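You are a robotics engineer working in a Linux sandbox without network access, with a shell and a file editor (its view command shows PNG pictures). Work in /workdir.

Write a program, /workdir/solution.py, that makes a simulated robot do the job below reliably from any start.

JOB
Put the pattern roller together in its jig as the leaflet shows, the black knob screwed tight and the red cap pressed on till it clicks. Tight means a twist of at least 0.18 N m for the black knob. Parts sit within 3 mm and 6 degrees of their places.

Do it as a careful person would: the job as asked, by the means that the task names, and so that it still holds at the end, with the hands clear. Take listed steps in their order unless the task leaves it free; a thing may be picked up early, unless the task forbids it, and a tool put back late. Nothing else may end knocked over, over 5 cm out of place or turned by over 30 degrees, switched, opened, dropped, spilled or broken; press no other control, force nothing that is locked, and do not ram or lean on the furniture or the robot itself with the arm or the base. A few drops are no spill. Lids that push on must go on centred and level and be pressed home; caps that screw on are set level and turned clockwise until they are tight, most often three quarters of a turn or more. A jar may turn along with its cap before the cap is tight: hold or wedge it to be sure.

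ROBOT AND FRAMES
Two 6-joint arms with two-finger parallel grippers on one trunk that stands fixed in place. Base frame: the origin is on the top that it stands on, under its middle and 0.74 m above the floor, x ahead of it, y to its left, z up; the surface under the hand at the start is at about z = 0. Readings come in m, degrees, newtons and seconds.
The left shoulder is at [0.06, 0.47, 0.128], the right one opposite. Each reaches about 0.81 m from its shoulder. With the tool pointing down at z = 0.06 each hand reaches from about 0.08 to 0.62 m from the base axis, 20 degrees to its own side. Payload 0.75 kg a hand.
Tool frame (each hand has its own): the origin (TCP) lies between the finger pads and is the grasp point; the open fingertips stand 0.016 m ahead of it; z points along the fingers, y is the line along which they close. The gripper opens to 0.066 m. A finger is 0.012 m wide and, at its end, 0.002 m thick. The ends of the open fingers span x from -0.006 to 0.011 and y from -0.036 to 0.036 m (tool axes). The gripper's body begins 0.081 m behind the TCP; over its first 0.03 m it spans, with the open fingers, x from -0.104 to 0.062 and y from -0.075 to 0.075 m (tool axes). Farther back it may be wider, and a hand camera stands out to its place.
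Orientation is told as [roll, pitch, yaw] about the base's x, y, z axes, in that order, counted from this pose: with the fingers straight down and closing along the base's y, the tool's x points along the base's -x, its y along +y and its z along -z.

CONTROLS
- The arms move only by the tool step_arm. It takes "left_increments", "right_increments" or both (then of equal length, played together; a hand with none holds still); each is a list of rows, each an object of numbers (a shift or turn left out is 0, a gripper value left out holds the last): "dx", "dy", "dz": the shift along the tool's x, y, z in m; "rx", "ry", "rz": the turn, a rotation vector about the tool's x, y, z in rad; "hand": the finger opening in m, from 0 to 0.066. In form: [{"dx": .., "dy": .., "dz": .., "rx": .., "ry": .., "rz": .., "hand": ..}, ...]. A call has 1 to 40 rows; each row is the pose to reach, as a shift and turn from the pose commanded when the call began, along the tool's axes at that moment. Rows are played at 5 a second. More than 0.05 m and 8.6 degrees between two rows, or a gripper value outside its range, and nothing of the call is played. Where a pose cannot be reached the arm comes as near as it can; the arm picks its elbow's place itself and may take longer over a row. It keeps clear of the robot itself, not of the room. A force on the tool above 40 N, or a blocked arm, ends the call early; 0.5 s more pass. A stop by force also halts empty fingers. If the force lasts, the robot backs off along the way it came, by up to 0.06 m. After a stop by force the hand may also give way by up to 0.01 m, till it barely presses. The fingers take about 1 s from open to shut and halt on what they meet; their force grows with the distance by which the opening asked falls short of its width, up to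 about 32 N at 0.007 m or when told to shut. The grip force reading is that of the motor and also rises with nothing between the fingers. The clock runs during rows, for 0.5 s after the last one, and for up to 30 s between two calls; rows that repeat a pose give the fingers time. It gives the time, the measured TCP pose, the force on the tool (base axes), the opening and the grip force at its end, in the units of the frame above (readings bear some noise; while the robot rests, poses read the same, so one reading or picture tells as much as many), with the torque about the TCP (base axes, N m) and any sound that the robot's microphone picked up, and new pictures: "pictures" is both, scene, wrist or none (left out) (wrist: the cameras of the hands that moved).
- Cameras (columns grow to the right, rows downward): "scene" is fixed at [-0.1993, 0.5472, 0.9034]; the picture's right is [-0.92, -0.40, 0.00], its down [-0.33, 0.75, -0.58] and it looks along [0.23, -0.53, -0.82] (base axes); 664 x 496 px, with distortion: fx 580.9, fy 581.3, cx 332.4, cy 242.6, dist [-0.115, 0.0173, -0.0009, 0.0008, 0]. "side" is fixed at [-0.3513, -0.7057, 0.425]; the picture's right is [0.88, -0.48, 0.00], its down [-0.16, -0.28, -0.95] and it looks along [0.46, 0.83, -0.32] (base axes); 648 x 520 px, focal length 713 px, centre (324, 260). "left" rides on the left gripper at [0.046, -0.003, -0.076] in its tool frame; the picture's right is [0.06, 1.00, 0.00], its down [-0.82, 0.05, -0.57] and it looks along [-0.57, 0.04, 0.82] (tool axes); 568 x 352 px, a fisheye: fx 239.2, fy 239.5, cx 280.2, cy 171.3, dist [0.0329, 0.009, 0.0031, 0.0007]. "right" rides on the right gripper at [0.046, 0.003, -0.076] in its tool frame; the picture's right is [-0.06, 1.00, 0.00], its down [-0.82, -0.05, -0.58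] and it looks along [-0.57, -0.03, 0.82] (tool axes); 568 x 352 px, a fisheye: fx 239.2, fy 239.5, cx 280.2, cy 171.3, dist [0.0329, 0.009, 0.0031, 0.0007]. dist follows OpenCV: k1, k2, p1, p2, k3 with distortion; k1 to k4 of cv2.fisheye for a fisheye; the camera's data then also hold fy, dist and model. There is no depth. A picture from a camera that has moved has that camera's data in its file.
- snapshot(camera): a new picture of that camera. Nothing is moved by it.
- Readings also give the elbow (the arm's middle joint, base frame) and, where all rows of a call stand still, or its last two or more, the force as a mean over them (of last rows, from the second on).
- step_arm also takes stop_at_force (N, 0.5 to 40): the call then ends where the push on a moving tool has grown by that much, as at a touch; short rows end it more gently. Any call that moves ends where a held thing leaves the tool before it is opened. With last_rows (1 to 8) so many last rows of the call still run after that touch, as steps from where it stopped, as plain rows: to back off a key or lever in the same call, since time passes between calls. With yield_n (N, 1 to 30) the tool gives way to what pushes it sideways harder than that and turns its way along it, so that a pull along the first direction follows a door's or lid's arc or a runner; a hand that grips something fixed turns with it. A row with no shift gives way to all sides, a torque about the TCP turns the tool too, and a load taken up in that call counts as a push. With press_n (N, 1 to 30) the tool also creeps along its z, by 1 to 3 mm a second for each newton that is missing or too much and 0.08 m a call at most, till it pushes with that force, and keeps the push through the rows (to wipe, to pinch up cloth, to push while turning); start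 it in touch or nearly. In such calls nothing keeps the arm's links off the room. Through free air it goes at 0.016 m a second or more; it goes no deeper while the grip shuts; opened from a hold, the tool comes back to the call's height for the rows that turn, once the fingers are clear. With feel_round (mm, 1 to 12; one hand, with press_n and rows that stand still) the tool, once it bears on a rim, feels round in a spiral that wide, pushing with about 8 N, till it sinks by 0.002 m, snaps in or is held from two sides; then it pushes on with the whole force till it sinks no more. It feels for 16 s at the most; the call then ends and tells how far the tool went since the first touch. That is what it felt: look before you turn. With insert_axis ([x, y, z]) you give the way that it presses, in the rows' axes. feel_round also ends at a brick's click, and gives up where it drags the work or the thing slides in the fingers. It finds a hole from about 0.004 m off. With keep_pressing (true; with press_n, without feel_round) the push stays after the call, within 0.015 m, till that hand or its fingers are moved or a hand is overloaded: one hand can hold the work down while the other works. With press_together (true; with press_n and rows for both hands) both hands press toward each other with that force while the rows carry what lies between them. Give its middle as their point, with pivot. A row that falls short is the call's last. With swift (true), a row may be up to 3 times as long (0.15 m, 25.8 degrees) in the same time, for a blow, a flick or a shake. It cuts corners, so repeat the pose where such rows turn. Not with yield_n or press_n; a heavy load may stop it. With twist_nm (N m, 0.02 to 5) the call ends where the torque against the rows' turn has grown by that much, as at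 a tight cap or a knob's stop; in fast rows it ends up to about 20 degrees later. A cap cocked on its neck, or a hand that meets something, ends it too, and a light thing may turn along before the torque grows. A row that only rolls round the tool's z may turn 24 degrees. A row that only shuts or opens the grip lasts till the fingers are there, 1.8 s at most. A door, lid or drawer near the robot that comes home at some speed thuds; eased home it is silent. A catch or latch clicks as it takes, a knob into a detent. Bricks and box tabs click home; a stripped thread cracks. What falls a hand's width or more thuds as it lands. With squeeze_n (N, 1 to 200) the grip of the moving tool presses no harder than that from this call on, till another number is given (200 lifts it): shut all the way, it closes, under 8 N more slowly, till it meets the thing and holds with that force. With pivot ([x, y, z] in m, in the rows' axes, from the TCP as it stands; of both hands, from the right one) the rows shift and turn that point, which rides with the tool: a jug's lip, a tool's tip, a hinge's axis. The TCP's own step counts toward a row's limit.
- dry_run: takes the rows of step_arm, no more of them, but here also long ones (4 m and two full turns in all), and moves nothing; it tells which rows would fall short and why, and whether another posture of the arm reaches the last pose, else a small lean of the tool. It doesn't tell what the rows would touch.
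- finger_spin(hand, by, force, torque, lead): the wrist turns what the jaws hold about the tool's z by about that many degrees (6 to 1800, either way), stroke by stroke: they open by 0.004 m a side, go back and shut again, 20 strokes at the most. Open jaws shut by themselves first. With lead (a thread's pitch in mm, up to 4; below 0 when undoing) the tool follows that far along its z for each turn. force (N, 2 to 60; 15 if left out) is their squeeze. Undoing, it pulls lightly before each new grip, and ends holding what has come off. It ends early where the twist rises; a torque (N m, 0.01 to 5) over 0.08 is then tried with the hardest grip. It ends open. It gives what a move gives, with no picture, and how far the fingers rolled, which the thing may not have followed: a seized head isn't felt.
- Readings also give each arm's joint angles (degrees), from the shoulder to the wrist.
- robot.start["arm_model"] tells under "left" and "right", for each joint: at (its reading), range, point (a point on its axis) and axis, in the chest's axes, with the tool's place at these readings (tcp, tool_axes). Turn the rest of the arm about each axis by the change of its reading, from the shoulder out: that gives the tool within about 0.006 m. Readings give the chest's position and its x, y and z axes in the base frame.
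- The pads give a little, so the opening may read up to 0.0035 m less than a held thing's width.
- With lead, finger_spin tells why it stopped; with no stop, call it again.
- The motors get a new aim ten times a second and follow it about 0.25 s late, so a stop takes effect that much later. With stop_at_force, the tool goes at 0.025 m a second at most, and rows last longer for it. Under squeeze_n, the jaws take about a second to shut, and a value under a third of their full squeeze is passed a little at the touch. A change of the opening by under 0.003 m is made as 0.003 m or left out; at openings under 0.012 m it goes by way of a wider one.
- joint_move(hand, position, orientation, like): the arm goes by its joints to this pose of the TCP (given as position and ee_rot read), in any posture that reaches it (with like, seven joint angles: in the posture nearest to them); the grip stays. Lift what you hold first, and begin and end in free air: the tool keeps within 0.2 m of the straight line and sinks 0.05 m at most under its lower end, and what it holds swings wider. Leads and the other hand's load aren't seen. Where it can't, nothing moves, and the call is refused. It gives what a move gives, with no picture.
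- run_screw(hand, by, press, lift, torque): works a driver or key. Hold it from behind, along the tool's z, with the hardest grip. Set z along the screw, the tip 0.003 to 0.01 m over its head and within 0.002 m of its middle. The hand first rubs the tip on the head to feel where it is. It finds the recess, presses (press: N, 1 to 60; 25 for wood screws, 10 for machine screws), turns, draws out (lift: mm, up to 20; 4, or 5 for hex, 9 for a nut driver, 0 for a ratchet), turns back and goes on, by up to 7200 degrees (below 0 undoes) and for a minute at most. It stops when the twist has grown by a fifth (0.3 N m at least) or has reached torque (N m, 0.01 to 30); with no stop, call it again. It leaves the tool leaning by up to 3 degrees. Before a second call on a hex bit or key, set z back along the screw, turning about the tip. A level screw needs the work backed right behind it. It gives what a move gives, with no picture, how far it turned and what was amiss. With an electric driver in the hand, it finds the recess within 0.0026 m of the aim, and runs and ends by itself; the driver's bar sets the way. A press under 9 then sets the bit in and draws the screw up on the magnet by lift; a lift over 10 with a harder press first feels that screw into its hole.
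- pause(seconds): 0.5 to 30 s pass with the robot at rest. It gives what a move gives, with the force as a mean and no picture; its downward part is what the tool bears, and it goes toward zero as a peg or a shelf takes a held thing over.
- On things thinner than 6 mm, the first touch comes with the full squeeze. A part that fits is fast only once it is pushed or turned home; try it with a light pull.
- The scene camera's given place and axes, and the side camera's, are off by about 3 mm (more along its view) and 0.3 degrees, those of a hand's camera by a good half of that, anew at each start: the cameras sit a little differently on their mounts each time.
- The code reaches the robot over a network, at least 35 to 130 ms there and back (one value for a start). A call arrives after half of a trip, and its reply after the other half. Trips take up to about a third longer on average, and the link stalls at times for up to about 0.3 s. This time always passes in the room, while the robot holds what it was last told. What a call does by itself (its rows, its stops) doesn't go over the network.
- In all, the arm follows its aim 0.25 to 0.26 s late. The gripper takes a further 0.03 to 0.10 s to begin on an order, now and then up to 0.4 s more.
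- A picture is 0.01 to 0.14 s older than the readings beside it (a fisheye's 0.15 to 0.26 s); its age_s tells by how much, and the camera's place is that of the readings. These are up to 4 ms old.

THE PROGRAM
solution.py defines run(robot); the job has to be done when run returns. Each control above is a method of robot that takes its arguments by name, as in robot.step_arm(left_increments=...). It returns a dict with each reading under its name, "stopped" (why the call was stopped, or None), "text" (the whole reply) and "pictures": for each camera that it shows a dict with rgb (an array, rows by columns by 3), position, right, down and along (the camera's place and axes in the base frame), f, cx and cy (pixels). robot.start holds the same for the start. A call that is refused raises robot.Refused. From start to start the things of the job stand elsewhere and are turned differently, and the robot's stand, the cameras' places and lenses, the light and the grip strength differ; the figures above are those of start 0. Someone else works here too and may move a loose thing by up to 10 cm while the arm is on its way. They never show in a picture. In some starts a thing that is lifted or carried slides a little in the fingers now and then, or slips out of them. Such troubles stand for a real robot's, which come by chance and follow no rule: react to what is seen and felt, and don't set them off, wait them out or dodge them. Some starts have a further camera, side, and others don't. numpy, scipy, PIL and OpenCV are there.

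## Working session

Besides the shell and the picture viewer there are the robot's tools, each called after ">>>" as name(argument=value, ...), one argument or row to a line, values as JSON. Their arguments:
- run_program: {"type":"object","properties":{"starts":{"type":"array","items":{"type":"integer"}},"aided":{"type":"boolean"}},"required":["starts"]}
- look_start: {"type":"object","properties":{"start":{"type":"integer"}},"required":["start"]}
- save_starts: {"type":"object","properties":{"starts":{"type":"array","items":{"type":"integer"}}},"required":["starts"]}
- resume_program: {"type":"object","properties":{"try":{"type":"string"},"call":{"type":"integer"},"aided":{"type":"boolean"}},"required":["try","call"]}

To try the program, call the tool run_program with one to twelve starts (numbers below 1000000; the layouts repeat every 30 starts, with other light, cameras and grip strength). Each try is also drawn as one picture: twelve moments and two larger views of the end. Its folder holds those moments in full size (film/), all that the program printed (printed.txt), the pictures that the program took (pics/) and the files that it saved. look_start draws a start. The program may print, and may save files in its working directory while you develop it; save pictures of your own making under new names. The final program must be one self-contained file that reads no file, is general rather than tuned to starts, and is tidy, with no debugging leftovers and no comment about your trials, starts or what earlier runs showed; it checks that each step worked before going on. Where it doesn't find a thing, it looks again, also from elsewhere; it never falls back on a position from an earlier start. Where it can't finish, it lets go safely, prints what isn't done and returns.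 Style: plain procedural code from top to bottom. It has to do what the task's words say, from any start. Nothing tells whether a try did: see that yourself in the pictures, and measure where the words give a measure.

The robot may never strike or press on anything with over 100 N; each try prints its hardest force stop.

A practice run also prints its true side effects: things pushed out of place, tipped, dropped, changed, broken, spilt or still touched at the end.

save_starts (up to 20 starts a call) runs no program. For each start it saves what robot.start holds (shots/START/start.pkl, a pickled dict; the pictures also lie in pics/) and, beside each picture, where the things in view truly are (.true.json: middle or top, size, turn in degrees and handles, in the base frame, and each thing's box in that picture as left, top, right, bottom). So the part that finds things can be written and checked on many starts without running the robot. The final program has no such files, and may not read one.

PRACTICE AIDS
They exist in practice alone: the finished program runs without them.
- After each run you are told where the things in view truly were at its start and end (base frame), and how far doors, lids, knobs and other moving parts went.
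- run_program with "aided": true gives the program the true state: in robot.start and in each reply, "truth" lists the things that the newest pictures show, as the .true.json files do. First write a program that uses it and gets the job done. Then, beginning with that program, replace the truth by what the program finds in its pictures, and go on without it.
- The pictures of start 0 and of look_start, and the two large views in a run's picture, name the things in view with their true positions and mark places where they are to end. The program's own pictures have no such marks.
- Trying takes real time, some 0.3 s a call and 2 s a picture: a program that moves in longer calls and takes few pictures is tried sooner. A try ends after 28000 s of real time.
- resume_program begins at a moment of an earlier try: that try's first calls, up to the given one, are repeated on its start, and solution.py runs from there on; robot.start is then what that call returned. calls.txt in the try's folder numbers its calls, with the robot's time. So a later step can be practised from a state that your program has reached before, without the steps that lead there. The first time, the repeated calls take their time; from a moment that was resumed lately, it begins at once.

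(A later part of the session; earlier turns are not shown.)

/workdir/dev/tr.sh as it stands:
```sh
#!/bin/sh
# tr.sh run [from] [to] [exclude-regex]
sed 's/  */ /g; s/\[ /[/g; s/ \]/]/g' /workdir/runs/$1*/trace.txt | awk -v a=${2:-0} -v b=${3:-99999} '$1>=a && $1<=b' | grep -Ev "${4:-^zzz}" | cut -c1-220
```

>>> run_program(
  starts=[71,77,78,79,80,81,82,83,84,85,86,87],
)

```text
start 71: the program ran to its end; ended at 960 s after 489 calls; force stops 0; side effects: none; picture: runs/026_start71/film.png
truly, at the start (base frame, m): blue wave ring middle [0.14, 0.212, 0.015], turned -91.0 degrees; orange diamond ring middle [0.046, 0.298, 0.015], turned -79.0 degrees; teal bubble ring middle [0.141, 0.296, 0.015], turned -67.0 degrees; red zigzag ring middle [0.045, 0.213, 0.015], turned -55.0 degrees; brass collar middle [0.07, 0.359, 0.012], turned 89.0 degrees; brass collar middle [0.12, 0.358, 0.012], turned 89.0 degrees; square core middle [0.137, -0.172, 0.036], turned -104.0 degrees; ink roller middle [0.121, -0.235, 0.044], turned -104.0 degrees; wooden grip middle [0.105, -0.298, 0.044], turned -104.0 degrees; side plate middle [0.001, -0.205, 0.019], turned -104.0 degrees; black knob middle [0.053, -0.259, 0.017], turned 76.0 degrees; red axle cap middle [0.073, -0.182, 0.016], turned 76.0 degrees; pattern roller leaflet middle [0.422, -0.054, 0.133], turned -84.0 degrees; roller frame middle [0.125, 0.03, 0.072], turned -90.0 degrees; roller jig middle [0.125, 0.03, 0.015], turned -90.0 degrees; ring board middle [0.091, 0.275, 0.004], turned -91.0 degrees
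truly, at the end (base frame, m): blue wave ring middle [0.125, 0.086, 0.045], turned -90.0 degrees; orange diamond ring middle [0.125, 0.086, 0.059], turned -90.0 degrees; teal bubble ring middle [0.125, 0.085, 0.073], turned -90.0 degrees; red zigzag ring middle [0.125, 0.085, 0.087], turned -91.0 degrees; brass collar middle [0.125, 0.086, 0.098], turned 76.0 degrees; brass collar middle [0.125, 0.085, 0.035], turned 71.0 degrees; square core middle [0.125, 0.085, 0.066], turned -91.0 degrees; ink roller middle [0.125, 0.046, 0.067], turned -105.0 degrees; wooden grip middle [0.123, -0.029, 0.067], turned -101.0 degrees; side plate middle [0.124, 0.029, 0.106], turned -91.0 degrees; black knob middle [0.123, -0.03, 0.118], turned 38.0 degrees; red axle cap middle [0.125, 0.085, 0.117], turned 74.0 degrees; large blue pan middle [0.197, -0.432, 0.008], turned -88.0 degrees; ring board middle [0.094, 0.255, 0.004], turned -91.0 degrees; large pink pan middle [0.27, -0.432, 0.008], turned -84.0 degrees; large red pan middle [0.197, -0.492, 0.008], turned -94.0 degrees
17 collar: stopped in row 5 (left hand): the held thing left the tool; the commanded pose is now the measured one
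92 blue ring: it is not where it was seen
489 The roller is put together.

start 77: the program ran to its end; ended at 847 s after 436 calls; force stops 0; side effects: none; picture: runs/026_start77/film.png
truly, at the start (base frame, m): blue wave ring middle [0.148, 0.209, 0.015], turned -90.0 degrees; orange diamond ring middle [0.053, 0.294, 0.015], turned -78.0 degrees; teal bubble ring middle [0.148, 0.294, 0.015], turned -66.0 degrees; red zigzag ring middle [0.053, 0.209, 0.015], turned -54.0 degrees; brass collar middle [0.076, 0.355, 0.012], turned 90.0 degrees; brass collar middle [0.126, 0.355, 0.012], turned 90.0 degrees; square core middle [0.157, -0.138, 0.036], turned -91.0 degrees; ink roller middle [0.155, -0.203, 0.044], turned -91.0 degrees; wooden grip middle [0.154, -0.268, 0.044], turned -91.0 degrees; side plate middle [0.031, -0.2, 0.019], turned -91.0 degrees; black knob middle [0.094, -0.241, 0.017], turned 89.0 degrees; red axle cap middle [0.096, -0.161, 0.016], turned 89.0 degrees; pattern roller leaflet middle [0.379, 0.158, 0.133], turned -87.0 degrees; roller frame middle [0.125, 0.03, 0.072], turned -90.0 degrees; roller jig middle [0.125, 0.03, 0.015], turned -90.0 degrees; roller parts board middle [0.093, -0.201, 0.011], turned -91.0 degrees
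truly, at the end (base frame, m): blue wave ring middle [0.126, 0.087, 0.045], turned -90.0 degrees; orange diamond ring middle [0.126, 0.086, 0.059], turned -90.0 degrees; teal bubble ring middle [0.126, 0.087, 0.073], turned -90.0 degrees; red zigzag ring middle [0.126, 0.087, 0.087], turned -90.0 degrees; brass collar middle [0.126, 0.086, 0.098], turned 79.0 degrees; brass collar middle [0.125, 0.086, 0.035], turned 83.0 degrees; square core middle [0.126, 0.086, 0.066], turned -90.0 degrees; ink roller middle [0.126, 0.046, 0.067], turned -90.0 degrees; wooden grip middle [0.126, -0.029, 0.067], turned -91.0 degrees; side plate middle [0.126, 0.03, 0.106], turned -90.0 degrees; black knob middle [0.125, -0.029, 0.118], turned 40.0 degrees; red axle cap middle [0.126, 0.086, 0.117], turned 90.0 degrees; large blue pan middle [0.197, -0.432, 0.008], turned -88.0 degrees; ring board middle [0.098, 0.272, 0.004], turned -90.0 degrees; large pink pan middle [0.27, -0.432, 0.008], turned -84.0 degrees; roller parts board middle [0.093, -0.203, 0.011], turned -92.0 degrees
436 The roller is put together.

start 78: the program ran to its end; ended at 823 s after 422 calls; force stops 0; side effects: none; picture: runs/026_start78/film.png
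truly, at the start (base frame, m): blue wave ring middle [0.142, 0.205, 0.015], turned -92.0 degrees; orange diamond ring middle [0.051, 0.294, 0.015], turned -80.0 degrees; teal bubble ring middle [0.146, 0.29, 0.015], turned -68.0 degrees; red zigzag ring middle [0.048, 0.209, 0.015], turned -56.0 degrees; brass collar middle [0.076, 0.354, 0.012], turned 88.0 degrees; brass collar middle [0.126, 0.352, 0.012], turned 88.0 degrees; square core middle [0.169, -0.154, 0.036], turned -103.0 degrees; ink roller middle [0.154, -0.217, 0.044], turned -103.0 degrees; wooden grip middle [0.139, -0.28, 0.044], turned -103.0 degrees; side plate middle [0.034, -0.188, 0.019], turned -103.0 degrees; black knob middle [0.087, -0.242, 0.017], turned 77.0 degrees; red axle cap middle [0.105, -0.164, 0.016], turned 77.0 degrees; pattern roller leaflet middle [0.406, 0.018, 0.133], turned -75.0 degrees; roller frame middle [0.125, 0.03, 0.072], turned -90.0 degrees; roller jig middle [0.125, 0.03, 0.015], turned -90.0 degrees; ring board middle [0.095, 0.27, 0.004], turned -92.0 degrees
truly, at the end (base frame, m): blue wave ring middle [0.126, 0.084, 0.045], turned -90.0 degrees; orange diamond ring middle [0.126, 0.084, 0.059], turned -90.0 degrees; teal bubble ring middle [0.126, 0.084, 0.073], turned -90.0 degrees; red zigzag ring middle [0.126, 0.084, 0.087], turned -90.0 degrees; brass collar middle [0.126, 0.084, 0.098], turned 81.0 degrees; brass collar middle [0.126, 0.084, 0.035], turned 81.0 degrees; square core middle [0.126, 0.084, 0.066], turned -90.0 degrees; ink roller middle [0.126, 0.044, 0.067], turned -105.0 degrees; wooden grip middle [0.125, -0.031, 0.067], turned -104.0 degrees; side plate middle [0.125, 0.027, 0.106], turned -91.0 degrees; black knob middle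 [0.125, -0.031, 0.118], turned 44.0 degrees; red axle cap middle [0.126, 0.084, 0.117], turned 79.0 degrees; large blue pan middle [0.197, -0.432, 0.008], turned -88.0 degrees; ring board middle [0.095, 0.27, 0.004], turned -92.0 degrees; large pink pan middle [0.27, -0.432, 0.008], turned -84.0 degrees; roller parts board middle [0.094, -0.204, 0.011], turned -104.0 degrees
422 The roller is put together.

start 79: the program ran to its end; ended at 1717 s after 529 calls; force stops 0; side effects: none; picture: runs/026_start79/film.png
truly, at the start (base frame, m): blue wave ring middle [0.156, 0.208, 0.015], turned -98.0 degrees; orange diamond ring middle [0.073, 0.305, 0.015], turned -86.0 degrees; teal bubble ring middle [0.168, 0.292, 0.015], turned -74.0 degrees; red zigzag ring middle [0.062, 0.221, 0.015], turned -62.0 degrees; brass collar middle [0.104, 0.362, 0.012], turned 82.0 degrees; brass collar middle [0.154, 0.356, 0.012], turned 82.0 degrees; square core middle [0.137, -0.165, 0.036], turned -109.0 degrees; ink roller middle [0.115, -0.226, 0.044], turned -109.0 degrees; wooden grip middle [0.094, -0.288, 0.044], turned -109.0 degrees; side plate middle [-0.002, -0.186, 0.019], turned -109.0 degrees; black knob middle [0.045, -0.244, 0.017], turned 71.0 degrees; red axle cap middle [0.072, -0.169, 0.016], turned 71.0 degrees; pattern roller leaflet middle [0.404, 0.009, 0.133], turned -72.0 degrees; ring board middle [0.115, 0.277, 0.004], turned -98.0 degrees; roller frame middle [0.125, 0.03, 0.072], turned -90.0 degrees; roller jig middle [0.125, 0.03, 0.015], turned -90.0 degrees
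truly, at the end (base frame, m): blue wave ring middle [0.125, 0.087, 0.045], turned -90.0 degrees; orange diamond ring middle [0.125, 0.088, 0.059], turned -90.0 degrees; teal bubble ring middle [0.125, 0.088, 0.073], turned -90.0 degrees; red zigzag ring middle [0.125, 0.088, 0.087], turned -90.0 degrees; brass collar middle [0.125, 0.088, 0.098], turned 63.0 degrees; brass collar middle [0.125, 0.088, 0.035], turned 55.0 degrees; square core middle [0.125, 0.088, 0.066], turned -90.0 degrees; ink roller middle [0.125, 0.048, 0.067], turned -109.0 degrees; wooden grip middle [0.125, -0.028, 0.067], turned -110.0 degrees; side plate middle [-0.045, -0.171, 0.008], turned -109.0 degrees; black knob middle [0.046, -0.245, 0.017], turned 71.0 degrees; red axle cap middle [0.072, -0.17, 0.016], turned 71.0 degrees; ring board middle [0.115, 0.277, 0.004], turned -98.0 degrees; large blue pan middle [0.197, -0.432, 0.008], turned -88.0 degrees; large pink pan middle [0.27, -0.432, 0.008], turned -84.0 degrees; large red pan middle [0.197, -0.492, 0.008], turned -94.0 degrees
281 side plate: stopped in row 6 (right hand): the held thing left the tool; the commanded pose is now the measured one
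311 side plate: it is nowhere to be had
338 side plate: it is nowhere to be had
365 side plate: it is nowhere to be had
392 side plate: it is nowhere to be had
419 side plate: it is nowhere to be had
446 side plate: it is nowhere to be had
473 side plate: it is nowhere to be had
500 side plate: it is nowhere to be had
527 side plate: it is nowhere to be had
529 Not done: side plate, red cap, knob

start 80: the program ran to its end; ended at 841 s after 418 calls; force stops 0; side effects: none; picture: runs/026_start80/film.png
truly, at the start (base frame, m): blue wave ring middle [0.15, 0.212, 0.015], turned -90.0 degrees; orange diamond ring middle [0.055, 0.297, 0.015], turned -78.0 degrees; teal bubble ring middle [0.15, 0.297, 0.015], turned -66.0 degrees; red zigzag ring middle [0.055, 0.212, 0.015], turned -54.0 degrees; brass collar middle [0.078, 0.358, 0.012], turned 90.0 degrees; brass collar middle [0.128, 0.358, 0.012], turned 90.0 degrees; square core middle [0.132, -0.124, 0.036], turned -87.0 degrees; ink roller middle [0.135, -0.189, 0.044], turned -87.0 degrees; wooden grip middle [0.138, -0.254, 0.044], turned -87.0 degrees; side plate middle [0.011, -0.195, 0.019], turned -87.0 degrees; black knob middle [0.077, -0.232, 0.017], turned 93.0 degrees; red axle cap middle [0.073, -0.152, 0.016], turned 93.0 degrees; pattern roller leaflet middle [0.391, -0.069, 0.133], turned -93.0 degrees; roller frame middle [0.125, 0.03, 0.072], turned -90.0 degrees; roller jig middle [0.125, 0.03, 0.015], turned -90.0 degrees; ring board middle [0.1, 0.275, 0.004], turned -90.0 degrees
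truly, at the end (base frame, m): blue wave ring middle [0.125, 0.086, 0.045], turned -90.0 degrees; orange diamond ring middle [0.125, 0.086, 0.059], turned -91.0 degrees; teal bubble ring middle [0.125, 0.087, 0.073], turned -91.0 degrees; red zigzag ring middle [0.125, 0.086, 0.087], turned -91.0 degrees; brass collar middle [0.125, 0.086, 0.098], turned 77.0 degrees; brass collar middle [0.126, 0.086, 0.035], turned 80.0 degrees; square core middle [0.125, 0.086, 0.066], turned -91.0 degrees; ink roller middle [0.125, 0.047, 0.067], turned -88.0 degrees; wooden grip middle [0.124, -0.028, 0.067], turned -93.0 degrees; side plate middle [0.125, 0.03, 0.106], turned -90.0 degrees; black knob middle [0.124, -0.028, 0.118], turned 60.0 degrees; red axle cap middle [0.125, 0.087, 0.117], turned 92.0 degrees; ring board middle [0.1, 0.275, 0.004], turned -90.0 degrees; large blue pan middle [0.197, -0.432, 0.008], turned -88.0 degrees; large pink pan middle [0.27, -0.432, 0.008], turned -84.0 degrees; large red pan middle [0.197, -0.492, 0.008], turned -94.0 degrees
418 The roller is put together.

start 81: the program ran to its end; ended at 876 s after 427 calls; force stops 0; side effects: none; picture: runs/026_start81/film.png
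truly, at the start (base frame, m): blue wave ring middle [0.144, 0.211, 0.015], turned -91.0 degrees; orange diamond ring middle [0.051, 0.298, 0.015], turned -79.0 degrees; teal bubble ring middle [0.145, 0.296, 0.015], turned -67.0 degrees; red zigzag ring middle [0.049, 0.213, 0.015], turned -55.0 degrees; brass collar middle [0.075, 0.359, 0.012], turned 89.0 degrees; brass collar middle [0.125, 0.358, 0.012], turned 89.0 degrees; square core middle [0.128, -0.165, 0.036], turned -98.0 degrees; ink roller middle [0.119, -0.229, 0.044], turned -98.0 degrees; wooden grip middle [0.11, -0.293, 0.044], turned -98.0 degrees; side plate middle [-0.004, -0.212, 0.019], turned -98.0 degrees; black knob middle [0.054, -0.26, 0.017], turned 82.0 degrees; red axle cap middle [0.065, -0.181, 0.016], turned 82.0 degrees; pattern roller leaflet middle [0.414, 0.022, 0.133], turned -88.0 degrees; roller frame middle [0.125, 0.03, 0.072], turned -90.0 degrees; roller jig middle [0.125, 0.03, 0.015], turned -90.0 degrees; ring board middle [0.095, 0.275, 0.004], turned -91.0 degrees
truly, at the end (base frame, m): blue wave ring middle [0.125, 0.088, 0.045], turned -88.0 degrees; orange diamond ring middle [0.125, 0.088, 0.059], turned -88.0 degrees; teal bubble ring middle [0.125, 0.088, 0.073], turned -87.0 degrees; red zigzag ring middle [0.125, 0.088, 0.087], turned -90.0 degrees; brass collar middle [0.125, 0.088, 0.098], turned 89.0 degrees; brass collar middle [0.126, 0.088, 0.035], turned 83.0 degrees; square core middle [0.125, 0.088, 0.066], turned -88.0 degrees; ink roller middle [0.125, 0.048, 0.067], turned -95.0 degrees; wooden grip middle [0.124, -0.027, 0.067], turned -92.0 degrees; side plate middle [0.125, 0.032, 0.106], turned -91.0 degrees; black knob middle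 [0.125, -0.027, 0.118], turned 47.0 degrees; red axle cap middle [0.125, 0.088, 0.117], turned 81.0 degrees; large blue pan middle [0.197, -0.432, 0.008], turned -88.0 degrees; ring board middle [0.095, 0.275, 0.004], turned -91.0 degrees; large pink pan middle [0.27, -0.432, 0.008], turned -84.0 degrees; large red pan middle [0.197, -0.492, 0.008], turned -94.0 degrees
427 The roller is put together.

start 82: the program ran to its end; ended at 814 s after 413 calls; force stops 0; side effects: none; picture: runs/026_start82/film.png
truly, at the start (base frame, m): blue wave ring middle [0.15, 0.212, 0.015], turned -90.0 degrees; orange diamond ring middle [0.055, 0.297, 0.015], turned -78.0 degrees; teal bubble ring middle [0.15, 0.297, 0.015], turned -66.0 degrees; red zigzag ring middle [0.055, 0.212, 0.015], turned -54.0 degrees; brass collar middle [0.078, 0.358, 0.012], turned 90.0 degrees; brass collar middle [0.128, 0.358, 0.012], turned 90.0 degrees; square core middle [0.133, -0.143, 0.036], turned -95.0 degrees; ink roller middle [0.128, -0.208, 0.044], turned -95.0 degrees; wooden grip middle [0.122, -0.273, 0.044], turned -95.0 degrees; side plate middle [0.004, -0.198, 0.019], turned -95.0 degrees; black knob middle [0.065, -0.243, 0.017], turned 85.0 degrees; red axle cap middle [0.071, -0.163, 0.016], turned 85.0 degrees; pattern roller leaflet middle [0.431, 0.023, 0.133], turned -89.0 degrees; roller frame middle [0.125, 0.03, 0.072], turned -90.0 degrees; roller jig middle [0.125, 0.03, 0.015], turned -90.0 degrees; ring board middle [0.1, 0.275, 0.004], turned -90.0 degrees
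truly, at the end (base frame, m): blue wave ring middle [0.125, 0.087, 0.045], turned -90.0 degrees; orange diamond ring middle [0.126, 0.088, 0.059], turned -90.0 degrees; teal bubble ring middle [0.125, 0.087, 0.073], turned -90.0 degrees; red zigzag ring middle [0.125, 0.088, 0.087], turned -90.0 degrees; brass collar middle [0.125, 0.088, 0.098], turned 81.0 degrees; brass collar middle [0.125, 0.088, 0.035], turned 82.0 degrees; square core middle [0.125, 0.088, 0.066], turned -90.0 degrees; ink roller middle [0.125, 0.048, 0.067], turned -94.0 degrees; wooden grip middle [0.124, -0.027, 0.067], turned -89.0 degrees; side plate middle [0.125, 0.031, 0.106], turned -91.0 degrees; black knob middle [0.125, -0.027, 0.118], turned 55.0 degrees; red axle cap middle [0.125, 0.088, 0.117], turned 85.0 degrees; large blue pan middle [0.197, -0.432, 0.008], turned -88.0 degrees; ring board middle [0.1, 0.275, 0.004], turned -90.0 degrees; large pink pan middle [0.27, -0.432, 0.008], turned -84.0 degrees; large red pan middle [0.197, -0.492, 0.008], turned -94.0 degrees
301 red cap: it is not where it was seen
413 The roller is put together.

start 83: the program ran to its end; ended at 840 s after 443 calls; force stops 0; side effects: none; picture: runs/026_start83/film.png
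truly, at the start (base frame, m): blue wave ring middle [0.155, 0.214, 0.015], turned -86.0 degrees; orange diamond ring middle [0.054, 0.291, 0.015], turned -74.0 degrees; teal bubble ring middle [0.149, 0.299, 0.015], turned -62.0 degrees; red zigzag ring middle [0.06, 0.207, 0.015], turned -50.0 degrees; brass collar middle [0.072, 0.354, 0.012], turned 94.0 degrees; brass collar middle [0.122, 0.358, 0.012], turned 94.0 degrees; square core middle [0.104, -0.125, 0.036], turned -76.0 degrees; ink roller middle [0.12, -0.188, 0.044], turned -76.0 degrees; wooden grip middle [0.136, -0.251, 0.044], turned -76.0 degrees; side plate middle [0.0, -0.218, 0.019], turned -76.0 degrees; black knob middle [0.072, -0.242, 0.017], turned 104.0 degrees; red axle cap middle [0.052, -0.164, 0.016], turned 104.0 degrees; pattern roller leaflet middle [0.416, 0.022, 0.133], turned -88.0 degrees; roller frame middle [0.125, 0.03, 0.072], turned -90.0 degrees; roller jig middle [0.125, 0.03, 0.015], turned -90.0 degrees; teal t-shirt middle [0.508, 0.554, 0.03], its own corners (two of the hem, then the upper outer ends) [[0.543, 0.542, 0.002], [0.534, 0.484, 0.002], [0.553, 0.521, 0.023], [0.474, 0.553, 0.002]], the middle of its top edge [0.475, 0.49, 0.003], 21% lying open
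truly, at the end (base frame, m): blue wave ring middle [0.126, 0.088, 0.045], turned -89.0 degrees; orange diamond ring middle [0.126, 0.088, 0.059], turned -88.0 degrees; teal bubble ring middle [0.126, 0.087, 0.073], turned -90.0 degrees; red zigzag ring middle [0.126, 0.087, 0.087], turned -90.0 degrees; brass collar middle [0.126, 0.088, 0.098], turned 91.0 degrees; brass collar middle [0.126, 0.088, 0.035], turned 88.0 degrees; square core middle [0.126, 0.088, 0.066], turned -90.0 degrees; ink roller middle [0.125, 0.048, 0.067], turned -77.0 degrees; wooden grip middle [0.126, -0.027, 0.067], turned -77.0 degrees; side plate middle [0.126, 0.032, 0.106], turned -90.0 degrees; black knob middle [0.125, -0.027, 0.118], turned 65.0 degrees; red axle cap middle [0.126, 0.088, 0.117], turned 102.0 degrees; large blue pan middle [0.197, -0.432, 0.008], turned -88.0 degrees; ring board middle [0.101, 0.273, 0.004], turned -86.0 degrees; large pink pan middle [0.27, -0.432, 0.008], turned -84.0 degrees; large red pan middle [0.197, -0.492, 0.008], turned -94.0 degrees
443 The roller is put together.

start 84: the program ran to its end; ended at 846 s after 424 calls; force stops 0; side effects: none; picture: runs/026_start84/film.png
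truly, at the start (base frame, m): blue wave ring middle [0.148, 0.213, 0.015], turned -88.0 degrees; orange diamond ring middle [0.049, 0.295, 0.015], turned -76.0 degrees; teal bubble ring middle [0.144, 0.298, 0.015], turned -64.0 degrees; red zigzag ring middle [0.053, 0.21, 0.015], turned -52.0 degrees; brass collar middle [0.07, 0.357, 0.012], turned 92.0 degrees; brass collar middle [0.12, 0.359, 0.012], turned 92.0 degrees; square core middle [0.146, -0.18, 0.036], turned -113.0 degrees; ink roller middle [0.121, -0.24, 0.044], turned -113.0 degrees; wooden grip middle [0.095, -0.299, 0.044], turned -113.0 degrees; side plate middle [0.007, -0.191, 0.019], turned -113.0 degrees; black knob middle [0.05, -0.253, 0.017], turned 67.0 degrees; red axle cap middle [0.081, -0.179, 0.016], turned 67.0 degrees; pattern roller leaflet middle [0.452, 0.096, 0.133], turned -99.0 degrees; roller frame middle [0.125, 0.03, 0.072], turned -90.0 degrees; roller jig middle [0.125, 0.03, 0.015], turned -90.0 degrees; ring board middle [0.095, 0.275, 0.004], turned -88.0 degrees
truly, at the end (base frame, m): blue wave ring middle [0.126, 0.087, 0.045], turned -90.0 degrees; orange diamond ring middle [0.126, 0.087, 0.059], turned -90.0 degrees; teal bubble ring middle [0.125, 0.088, 0.073], turned -90.0 degrees; red zigzag ring middle [0.125, 0.088, 0.087], turned -90.0 degrees; brass collar middle [0.125, 0.088, 0.098], turned 90.0 degrees; brass collar middle [0.126, 0.088, 0.035], turned 86.0 degrees; square core middle [0.125, 0.088, 0.066], turned -89.0 degrees; ink roller middle [0.125, 0.048, 0.067], turned -113.0 degrees; wooden grip middle [0.125, -0.027, 0.067], turned -116.0 degrees; side plate middle [0.125, 0.031, 0.106], turned -90.0 degrees; black knob middle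 [0.125, -0.027, 0.118], turned 30.0 degrees; red axle cap middle [0.125, 0.088, 0.117], turned 65.0 degrees; large blue pan middle [0.197, -0.432, 0.008], turned -88.0 degrees; ring board middle [0.095, 0.274, 0.004], turned -88.0 degrees; large pink pan middle [0.27, -0.432, 0.008], turned -84.0 degrees; large red pan middle [0.197, -0.492, 0.008], turned -94.0 degrees
424 The roller is put together.

start 85: the program ran to its end; ended at 811 s after 426 calls; force stops 0; side effects: none; picture: runs/026_start85/film.png
truly, at the start (base frame, m): blue wave ring middle [0.15, 0.212, 0.015], turned -90.0 degrees; orange diamond ring middle [0.055, 0.297, 0.015], turned -78.0 degrees; teal bubble ring middle [0.15, 0.297, 0.015], turned -66.0 degrees; red zigzag ring middle [0.055, 0.212, 0.015], turned -54.0 degrees; brass collar middle [0.078, 0.358, 0.012], turned 90.0 degrees; brass collar middle [0.128, 0.358, 0.012], turned 90.0 degrees; square core middle [0.15, -0.146, 0.036], turned -94.0 degrees; ink roller middle [0.145, -0.211, 0.044], turned -94.0 degrees; wooden grip middle [0.141, -0.276, 0.044], turned -94.0 degrees; side plate middle [0.022, -0.202, 0.019], turned -94.0 degrees; black knob middle [0.083, -0.247, 0.017], turned 86.0 degrees; red axle cap middle [0.088, -0.167, 0.016], turned 86.0 degrees; pattern roller leaflet middle [0.434, 0.064, 0.133], turned -80.0 degrees; teal t-shirt middle [0.509, 0.553, 0.03], its own corners (two of the hem, then the upper outer ends) [[0.543, 0.542, 0.002], [0.534, 0.484, 0.002], [0.553, 0.521, 0.023], [0.474, 0.553, 0.002]], the middle of its top edge [0.476, 0.49, 0.003], 21% lying open; roller frame middle [0.125, 0.03, 0.072], turned -90.0 degrees; roller jig middle [0.125, 0.03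, 0.015], turned -90.0 degrees
truly, at the end (base frame, m): blue wave ring middle [0.125, 0.086, 0.045], turned -91.0 degrees; orange diamond ring middle [0.125, 0.086, 0.059], turned -90.0 degrees; teal bubble ring middle [0.125, 0.086, 0.073], turned -90.0 degrees; red zigzag ring middle [0.125, 0.086, 0.087], turned -90.0 degrees; brass collar middle [0.125, 0.086, 0.098], turned 101.0 degrees; brass collar middle [0.126, 0.086, 0.035], turned 81.0 degrees; square core middle [0.125, 0.086, 0.066], turned -90.0 degrees; ink roller middle [0.125, 0.046, 0.067], turned -94.0 degrees; wooden grip middle [0.124, -0.029, 0.067], turned -91.0 degrees; side plate middle [0.124, 0.03, 0.106], turned -91.0 degrees; black knob middle [0.124, -0.029, 0.118], turned 58.0 degrees; red axle cap middle [0.125, 0.086, 0.117], turned 85.0 degrees; large blue pan middle [0.197, -0.432, 0.008], turned -88.0 degrees; ring board middle [0.1, 0.275, 0.004], turned -90.0 degrees; large pink pan middle [0.27, -0.432, 0.008], turned -84.0 degrees; large red pan middle [0.197, -0.492, 0.008], turned -94.0 degrees
192 collar: it is not where it was seen
426 The roller is put together.

start 86: the program ran to its end; ended at 845 s after 422 calls; force stops 0; side effects: none; picture: runs/026_start86/film.png
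truly, at the start (base frame, m): blue wave ring middle [0.144, 0.208, 0.015], turned -96.0 degrees; orange diamond ring middle [0.057, 0.302, 0.015], turned -84.0 degrees; teal bubble ring middle [0.152, 0.293, 0.015], turned -72.0 degrees; red zigzag ring middle [0.049, 0.218, 0.015], turned -60.0 degrees; brass collar middle [0.086, 0.361, 0.012], turned 84.0 degrees; brass collar middle [0.136, 0.356, 0.012], turned 84.0 degrees; square core middle [0.155, -0.147, 0.036], turned -86.0 degrees; ink roller middle [0.159, -0.212, 0.044], turned -86.0 degrees; wooden grip middle [0.164, -0.277, 0.044], turned -86.0 degrees; side plate middle [0.036, -0.221, 0.019], turned -86.0 degrees; black knob middle [0.103, -0.256, 0.017], turned 94.0 degrees; red axle cap middle [0.097, -0.176, 0.016], turned 94.0 degrees; pattern roller leaflet middle [0.398, 0.099, 0.133], turned -76.0 degrees; roller frame middle [0.125, 0.03, 0.072], turned -90.0 degrees; roller jig middle [0.125, 0.03, 0.015], turned -90.0 degrees; ring board middle [0.1, 0.276, 0.004], turned -96.0 degrees
truly, at the end (base frame, m): blue wave ring middle [0.126, 0.085, 0.045], turned -90.0 degrees; orange diamond ring middle [0.126, 0.085, 0.059], turned -90.0 degrees; teal bubble ring middle [0.125, 0.085, 0.073], turned -91.0 degrees; red zigzag ring middle [0.125, 0.085, 0.087], turned -91.0 degrees; brass collar middle [0.125, 0.085, 0.098], turned 70.0 degrees; brass collar middle [0.126, 0.085, 0.035], turned 71.0 degrees; square core middle [0.126, 0.085, 0.066], turned -91.0 degrees; ink roller middle [0.125, 0.045, 0.067], turned -88.0 degrees; wooden grip middle [0.124, -0.03, 0.067], turned -91.0 degrees; side plate middle [0.125, 0.028, 0.106], turned -91.0 degrees; black knob middle [0.124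, -0.03, 0.118], turned 48.0 degrees; red axle cap middle [0.125, 0.085, 0.117], turned 93.0 degrees; ring board middle [0.1, 0.276, 0.004], turned -96.0 degrees; large blue pan middle [0.197, -0.432, 0.008], turned -88.0 degrees; large pink pan middle [0.27, -0.432, 0.008], turned -84.0 degrees; roller parts board middle [0.097, -0.217, 0.011], turned -86.0 degrees
422 The roller is put together.

start 87: the program ran to its end; ended at 808 s after 405 calls; force stops 0; side effects: none; picture: runs/026_start87/film.png
truly, at the start (base frame, m): blue wave ring middle [0.15, 0.212, 0.015], turned -90.0 degrees; orange diamond ring middle [0.055, 0.297, 0.015], turned -78.0 degrees; teal bubble ring middle [0.15, 0.297, 0.015], turned -66.0 degrees; red zigzag ring middle [0.055, 0.212, 0.015], turned -54.0 degrees; brass collar middle [0.078, 0.358, 0.012], turned 90.0 degrees; brass collar middle [0.128, 0.358, 0.012], turned 90.0 degrees; square core middle [0.148, -0.144, 0.036], turned -96.0 degrees; ink roller middle [0.141, -0.209, 0.044], turned -96.0 degrees; wooden grip middle [0.134, -0.273, 0.044], turned -96.0 degrees; side plate middle [0.018, -0.195, 0.019], turned -96.0 degrees; black knob middle [0.077, -0.242, 0.017], turned 84.0 degrees; red axle cap middle [0.086, -0.162, 0.016], turned 84.0 degrees; pattern roller leaflet middle [0.438, 0.122, 0.133], turned -74.0 degrees; roller frame middle [0.125, 0.03, 0.072], turned -90.0 degrees; roller jig middle [0.125, 0.03, 0.015], turned -90.0 degrees; ring board middle [0.1, 0.275, 0.004], turned -90.0 degrees
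truly, at the end (base frame, m): blue wave ring middle [0.126, 0.085, 0.045], turned -91.0 degrees; orange diamond ring middle [0.126, 0.085, 0.059], turned -91.0 degrees; teal bubble ring middle [0.126, 0.085, 0.073], turned -90.0 degrees; red zigzag ring middle [0.126, 0.085, 0.087], turned -90.0 degrees; brass collar middle [0.126, 0.085, 0.098], turned 79.0 degrees; brass collar middle [0.126, 0.085, 0.035], turned 80.0 degrees; square core middle [0.126, 0.085, 0.066], turned -91.0 degrees; ink roller middle [0.125, 0.045, 0.067], turned -96.0 degrees; wooden grip middle [0.124, -0.03, 0.067], turned -93.0 degrees; side plate middle [0.125, 0.029, 0.106], turned -91.0 degrees; black knob middle [0.125, -0.03, 0.118], turned 46.0 degrees; red axle cap middle [0.126, 0.085, 0.118], turned 83.0 degrees; ring board middle [0.1, 0.275, 0.004], turned -90.0 degrees; large blue pan middle [0.197, -0.432, 0.008], turned -88.0 degrees; large pink pan middle [0.27, -0.432, 0.008], turned -84.0 degrees; large red pan middle [0.197, -0.492, 0.008], turned -94.0 degrees
405 The roller is put together.
```

```bash
cd /workdir; cp -r src dev/src_026; sh dev/tr.sh 026_start79 268 312 | cut -c1-260; echo; sh dev/tr.sh 026_start71 8 40 | cut -c1-260; cat dev/ov.py
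```

```text
269 mv r F [129.6 47.5 173.4] miss [-0.9 0.5 0.2] 0.2 F [0.3, -0.2, -4.5] 
269 jig True 0.84/124 [129.7 28.5 -0.4 0. -0. -0.4]
269 PLACED ink roller True 0.83/128 [0.5 19.1 30.9 0.4 -0.1 -0.]
269 CHECKPOINT t=527.0 wall=859
269 STEP side plate
270 mv r F [110. -180. 180.] miss [-0.3 1.2 5.2] 1.3 F [1.2, 4.9, 0.5] 
270 survey [('red cap', [76, -171, 8], 0.88), ('knob', [48, -246, 8], 0.86), ('side plate', [2, -187, 16], 0.68)]
271 mv r F [120. -200. 180.] miss [-0.8 -0.5 -1.4] 0.6 F [0.1, 5.1, 1.6] 
271 survey [('red cap', [76, -171, 7], 0.93), ('knob', [48, -246, 9], 0.89)]
272 mv r F [30. -240. 180.] miss [0.8 -1.5 -0.2] 0.3 F [0.9, -3.8, -2.1] 
272 survey [('red cap', [75, -170, 7], 0.95), ('side plate', [1, -186, 16], 0.94), ('knob', [48, -245, 8], 0.78), ('side plate', [-6, -208, 17], 0.6)]
273 dry every row is in reach
273 plan {'pitch': 0.0, 'swing': -19.759, 'gap': 0.048, 'yaw': 0.0} [27.8 13.9]
274 mv r F [30.3 -169. 82.9] miss [1.7 -1.4 -3.3] 0.4 F [-0.5, 0.0, 2.3] 
274 part True 1.00/175 [1.4 -186.3 15.2 0. 0.2 -19.7]
275 mv r F [2.7 -182.7 51.2] miss [-2. -0. 1.5] 0.1 F [-0.3, 0.3, 1.9] 
275 part True 1.00/167 [1.4 -186.1 15.6 -0. 0.2 -19.8]
276 mv r F [2.6 -182.7 42.] miss [-0.2 0.2 0.1] 0.3 F [-1.0, 1.2, 2.8] 
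277 mv r F [2.6 -182.7 30.5] miss [-0.2 0.1 -0.1] 0.2 F [-0.2, 0.7, 1.8] 
278 mv r F [2.6 -182.7 28.] miss [-0.3 0.4 0.2] 0.2 F [-0.4, 0.8, 2.9] 
280 mv r F [3.2 -182. 62.7] miss [-0.4 0.8 1.3] 0.4 F [0.8, 0.1, -4.6] 
280 load True ['0.97/140', '0.97/140'] [0.8 -0.1 -4.3] up [0.3 0.3] yaw -90.1 gap 0.0352
281 TEXT step_arm stopped in row 6 (right hand): the held thing left the tool; the commanded pose is now the measured one ['stopped in row 6 (right hand): the held thing left the tool; the commanded pose is now the measu
281 PRINT side plate: stopped in row 6 (right hand): the held thing left the tool; the commanded pose is now the measured one
284 mv r F [129.5 32.1 175.6] miss [2.5 -1.2 -4.] 0.6 F [-0.9, -9.0, -2.8] 
284 jig True 0.98/94 [129.5 27.3 -0.4 0. -0. -0.4]
284 PLACED side plate False 0.17/22 [-0. 0. 98.3 -1. -0. -0.1]
285 mv r F [159.5 11. 175.6] miss [0.8 2. -5.5] 0.5 F [2.5, 10.5, 2.3] 
285 jig True 0.75/120 [129.8 29.1 -0.4 0. -0. -0.4]
285 PLACED side plate False 0.26/57 [0.1 -0.7 102.8 0.5 0.2 0.1]
286 mv r F [119.7 -7.2 175.6] miss [-1.5 0.4 -0.4] 0.3 F [2.0, 9.0, 2.2] 
286 jig True 0.75/129 [129.7 29. -0.4 0. -0. -0.3]
286 PLACED side plate False 0.48/97 [-0.3 -1. 98.8 -1. -0.1 -0.1]
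287 mv r F [110. -180. 180.] miss [-1.5 -3. 2.6] 0.8 F [0.6, 6.8, 0.3] 
287 survey [('red cap', [76, -171, 8], 0.88), ('knob', [48, -247, 8], 0.82)]
288 mv r F [120. -200. 180.] miss [0.6 1.2 2.1] 0.7 F [0.4, 4.7, 1.6] 
288 survey [('red cap', [76, -171, 7], 0.95), ('knob', [49, -246, 8], 0.89)]
289 mv r F [30. -240. 180.] miss [1.1 1. 2.6] 0.3 F [1.0, -3.1, -1.3] 
289 survey [('red cap', [76, -170, 6], 0.93), ('knob', [49, -245, 7], 0.79)]
290 mv r F [200. -270. 180.] miss [-0.6 -0.1 0.1] 0.5 F [2.5, 5.2, 0.3] 
290 survey [('knob', [49, -246, 8], 0.83)]
291 mv r F [130. -60. 180.] miss [-1.4 -0.9 -4.2] 1.0 F [0.4, -6.1, -2.0] 
291 survey []
292 mv r F [210. -100. 180.] miss [0.2 -0.4 -3.5] 0.4 F [1.6, 6.1, 0.7] 
292 survey [('red cap', [76, -171, 8], 0.88)]
293 mv r F [200. -320. 220.] miss [-0. 0.8 2.9] 1.0 F [1.3, 4.1, 1.2] 
294 mv l F [120. 200. 180.] miss [-0.5 -2.2 1.6] 0.5 F [0.1, 3.9, -1.6] 
294 survey []
295 mv l F [30. 240. 180.] miss [-0.2 -1.1 -0.5] 0.2 F [1.3, 3.6, -0.8] 
295 survey []
296 mv l F [200. 270. 180.] miss [-0.4 0.8 -0.5] 0.2 F [1.2, -2.7, 0.7] 
296 survey []
297 mv l F [130. 60. 180.] miss [0.3 0.1 0.7] 0.4 F [-0.9, 6.7, -1.1] 
297 survey []
298 mv l F [210. 100. 180.] miss [1.6 1.2 -3.7] 0.7 F [1.2, -6.6, 0.5] 
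298 survey []
299 mv l F [200. 320. 220.] miss [-1.7 -0.7 1.6] 1.1 F [1.9, -2.9, 1.7] 
300 mv r F [110. -180. 180.] miss [0.8 1.1 1.7] 0.3 F [0.2, -5.2, -1.0] 
300 survey [('red cap', [76, -171, 9], 0.88), ('knob', [48, -247, 7], 0.86)]
301 mv r F [120. -200. 180.] miss [-1.1 0.2 -1.3] 0.2 F [0.7, 5.0, 0.7] 
301 survey [('red cap', [76, -171, 8], 0.93), ('knob', [48, -246, 8], 0.88)]
302 mv r F [30. -240. 180.] miss [0.9 0.4 0.1] 0.3 F [1.2, -3.9, -2.1] 
302 survey [('red cap', [76, -171, 7], 0.93), ('knob', [49, -246, 7], 0.77)]
303 mv r F [200. -270. 180.] miss [-0.2 0.4 0.6] 0.1 F [1.2, 4.1, 0.8] 
303 survey [('knob', [48, -247, 8], 0.85)]
304 mv r F [130. -60. 180.] miss [-0.3 -1.5 -1.7] 0.6 F [-0.7, -5.3, -1.0] 
304 survey []
305 mv r F [210. -100. 180.] miss [0.7 0.8 -4.8] 0.4 F [1.8, 6.6, 1.6] 
305 survey [('red cap', [76, -171, 8], 0.88)]
306 mv r F [200. -320. 220.] miss [-0.8 -2. 4.7] 0.8 F [1.9, 2.9, 2.8] 
307 mv l F [120. 200. 180.] miss [0.4 0.3 -1.3] 0.4 F [0.2, 4.0, -1.9] 
307 survey []
308 mv l F [30. 240. 180.] miss [0.7 1.4 1.4] 0.4 F [0.1, 2.9, -2.6] 
308 survey []
309 mv l F [200. 270. 180.] miss [1.7 -0.7 -0.2] 0.3 F [1.5, -5.2, 1.3] 
309 survey []
310 mv l F [130. 60. 180.] miss [-1.8 0.3 -2.8] 0.8 F [0.3, 6.5, -1.6] 
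310 survey []
311 mv l F [210. 100. 180.] miss [0.9 -0.3 -2.7] 0.6 F [2.5, -5.8, 1.7] 
311 survey []
311 PRINT side plate: it is nowhere to be had

8 mv l F [110. 260. 180.] miss [0.7 1.3 1.5] 0.3 F [-0.3, -5.0, 0.9] 
8 survey [('orange ring', [56, 300, 7], 0.97), ('blue ring', [151, 214, 6], 0.95), ('red ring', [55, 215, 6], 0.9), ('collar', [130, 360, 11], 0.87), ('teal ring', [151, 299, 6], 0.78), ('collar', [80, 361, 7], 0.69)]
9 dry every row is in reach
9 plan {'pitch': 10.0, 'swing': 23.429, 'gap': 0.035, 'yaw': -0.154} [29.6 9.3]
10 mv l F [162.2 363. 80.] miss [-0.2 -0.2 -0.5] 0.3 F [0.0, 0.0, 1.7] 
10 part True 0.91/86 [130.8 361.3 7.4 -0. -0.1 0.]
11 mv l F [133.4 355.4 45.2] miss [-0. -0.5 1.2] 0.4 F [0.1, -0.3, 1.8] 
11 part True 0.87/94 [130.3 361.8 8. 0. -0.1 0.]
12 mv l F [132.8 355.9 35.8] miss [0.1 -0.6 -1.3] 0.2 F [0.6, -0.4, 2.4] 
13 mv l F [132.8 355.9 28.6] miss [-0. -0.3 0.1] 0.2 F [-0.2, -0.8, 1.7] 
14 mv l F [132.8 355.9 26.1] miss [0.5 -0.4 -0.2] 0.4 F [0.7, -0.7, 2.3] 
16 mv l F [133.2 356. 60.7] miss [1.1 -2.9 2.1] 0.6 F [-0.6, -0.7, -4.1] foot [-1.3 325. 44.6 -0.5 -0.3 8.4]
16 load True ['0.68/52', '0.70/56'] [-0.4 0.2 2.5] up [10.7 0.3] yaw 112.9 gap 0.0228
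17 TEXT step_arm stopped in row 5 (left hand): the held thing left the tool; the commanded pose is now the measured one ['stopped in row 5 (left hand): the held thing left the tool; the commanded pose is now the measured
17 PRINT collar: stopped in row 5 (left hand): the held thing left the tool; the commanded pose is now the measured one
19 mv l F [134.1 353.7 160.2] miss [0.2 -0.7 1.6] 0.6 F [1.4, -0.2, -3.2] 
21 mv l F [134.7 87.2 176.3] miss [-0.2 2.3 -5.6] 1.0 F [-0.6, 5.2, -2.6] 
21 jig True 0.85/377 [134.7 33.7 0.3 0. 0. 0.3]
21 PLACED collar False 0.11/8 [-0.4 56.9 31.6 -0. -0.1 -0.]
22 mv l F [164.4 106.9 176.3] miss [-1.2 -0.4 -3.4] 0.9 F [1.2, -5.9, 0.1] 
22 jig True 0.79/340 [135.4 34. 0.3 0. 0. 0.3]
22 PLACED collar False 0.17/12 [-0.3 57.2 30.4 -0.1 -0.1 0.]
23 mv l F [125.2 127.1 176.3] miss [0.7 -0.2 0.2] 0.4 F [1.7, -5.6, 1.0] 
23 jig True 0.86/376 [135.4 34.2 0.2 0. 0. 0.2]
23 PLACED collar False 0.29/20 [-0.5 57.1 28.7 -0. -0.1 0.]
24 mv l F [110. 260. 180.] miss [-0.6 0. 2.4] 0.5 F [1.7, -4.7, 1.6] 
24 survey [('orange ring', [56, 302, 8], 0.98), ('blue ring', [150, 216, 6], 0.92), ('red ring', [55, 217, 7], 0.91), ('teal ring', [151, 301, 6], 0.86), ('collar', [126, 358, 9], 0.84), ('collar', [80, 363, 7], 0.73)]
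25 dry every row is in reach
25 plan {'pitch': 10.0, 'swing': 22.358, 'gap': 0.035, 'yaw': -0.132} [29.9 8.4]
26 mv l F [158.4 360.6 77.8] miss [-0. 0.5 -0.2] 0.3 F [-0.8, -0.5, 2.2] 
26 part True 0.90/81 [126.1 358.2 9. -0. -0.1 0.]
27 mv l F [128.6 352.2 46.8] miss [0.3 0.4 -0.1] 0.2 F [1.1, -0.2, 2.9] 
27 part True 0.90/97 [126.3 358.3 9.2 -0. -0.1 0.]
28 mv l F [128.9 352.1 35.9] miss [-0.1 0.1 -0.2] 0.3 F [-1.1, 0.2, 1.8] 
29 mv l F [128.9 352.1 28.7] miss [0.2 -0.6 0.4] 0.3 F [0.4, 0.5, 2.8] 
30 mv l F [128.9 352.1 26.2] miss [-0.1 -0.1 -0.3] 0.3 F [0.1, 0.3, 2.7] 
32 mv l F [128.8 352.2 60.8] miss [0.8 -2.4 2.8] 0.5 F [0.7, -0.1, -3.7] foot [-7.2 321.5 45.7 -0.5 -0.2 7.4]
32 load True ['0.74/56', '0.75/57'] [-0.3 0.1 2.6] up [10.9 -0.] yaw 111.8 gap 0.0224
33 mv l F [137.5 84.3 162.7] miss [0.4 0.4 -5.5] 0.5 F [-0.6, 5.8, -1.5] foot [0.4 57.5 139.5 0.3 -0. 0.4]
33 load True ['0.82/62', '0.82/63'] [-0.3 0. 2.7] up [11. 0.2] yaw 111.8 gap 0.0224
33 jig True 0.87/186 [135.4 33.7 0. 0. 0. 0.3]
34 mv l F [136.9 83.9 145.7] miss [-0.1 0.3 -2.1] 0.2 F [0.7, 0.1, 2.0] foot [-0.1 57.4 125.9 0.2 0. 0.]
34 load True ['0.79/60', '0.83/63'] [-0.3 -0. 2.7] up [10.8 0.3] yaw 111.9 gap 0.0224
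34 jig True 0.91/201 [135.4 34. 0. 0. 0. 0.2]
35 mv l F [136.9 84.3 139.2] miss [-0.2 0.4 -0.3] 0.4 F [1.3, -3.1, 1.1] foot [-0.2 57.5 121.3 0.3 0.2 -0.]
36 mv l c [136.9 84.3 136.] miss [0.5 -0.7 0.5] 0.2 F [1.1, -2.2, 2.1] foot [0.5 56.3 118.7 -0.2 -0. -0.1]
37 mv l c [136.9 84.3 133.] miss [-0. -0.3 -2.2] 0.4 F [0.6, 1.3, 1.1] foot [0. 56.9 113.1 0.3 -0. -0.1]
38 mv l c [136.9 84.3 130.4] miss [0.2 -0.5 -0.3] 0.4 F [0.6, -2.2, 2.6] foot [0.2 56.7 112.4 0.3 -0. -0.1]
39 mv l c [136.9 84.3 122.1] miss [0.3 -0.3 -0.8] 0.2 F [0.0, -1.3, 2.3] foot [0.3 56.8 103.6 0.2 -0.1 -0.1]
40 mv l c [136.9 84.3 114.1] miss [0.3 -0.8 -0.8] 0.3 F [-0.3, -0.7, 1.8] foot [0.4 56.3 95.6 0.3 -0.1 -0.1]
# ov.py run cols scale call[:name]... -> dev/a.png  (pictures with the fits made on them)
import sys,glob,pickle,cv2,numpy as np
d=glob.glob('/workdir/runs/'+sys.argv[1]+'*')[0]; cols=int(sys.argv[2]); S=float(sys.argv[3])
L=pickle.load(open(d+'/log.pkl','rb')); F=pickle.load(open(d+'/fits.pkl','rb')); ims=[]
for a in sys.argv[4:]:
    i,*nm=a.split(':'); i=int(i)
    while not L[i][2].get('pictures'): i-=1
    p=list(L[i][2]['pictures'].values())[0]; im=cv2.resize(np.ascontiguousarray(p['rgb'][:,:,::-1]),None,fx=S,fy=S,interpolation=cv2.INTER_CUBIC)
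    best={}
    for f in F:
        if f[0]==i and (not nm or any(n and n in f[1] for n in nm)) and (f[1] not in best or f[3].sum()>best[f[1]][3].sum()): best[f[1]]=f
    for f in best.values():
        for q,g in zip(f[2],f[3]): cv2.circle(im,(int(((q[0]+.5)*S-.5)*16),int(((q[1]+.5)*S-.5)*16)),10,(0,255,0) if g else (0,0,255),-1,cv2.LINE_AA,4)
    if S>1.5 and p['rgb'].shape[1]==568: im=im[:int(300*S),int(150*S):int(410*S)].copy()
    cv2.putText(im,str(i),(4,16),0,.55,(0,255,255),1); ims.append(im)
H=max(a.shape[0] for a in ims); W=max(a.shape[1] for a in ims)
ims=[cv2.copyMakeBorder(a,0,H-a.shape[0],0,W-a.shape[1],cv2.BORDER_CONSTANT) for a in ims]
while len(ims)%cols: ims.append(np.zeros_like(ims[0]))
cv2.imwrite('/workdir/dev/a.png',np.vstack([np.hstack(ims[i:i+cols]) for i in range(0,len(ims),cols)]))
```

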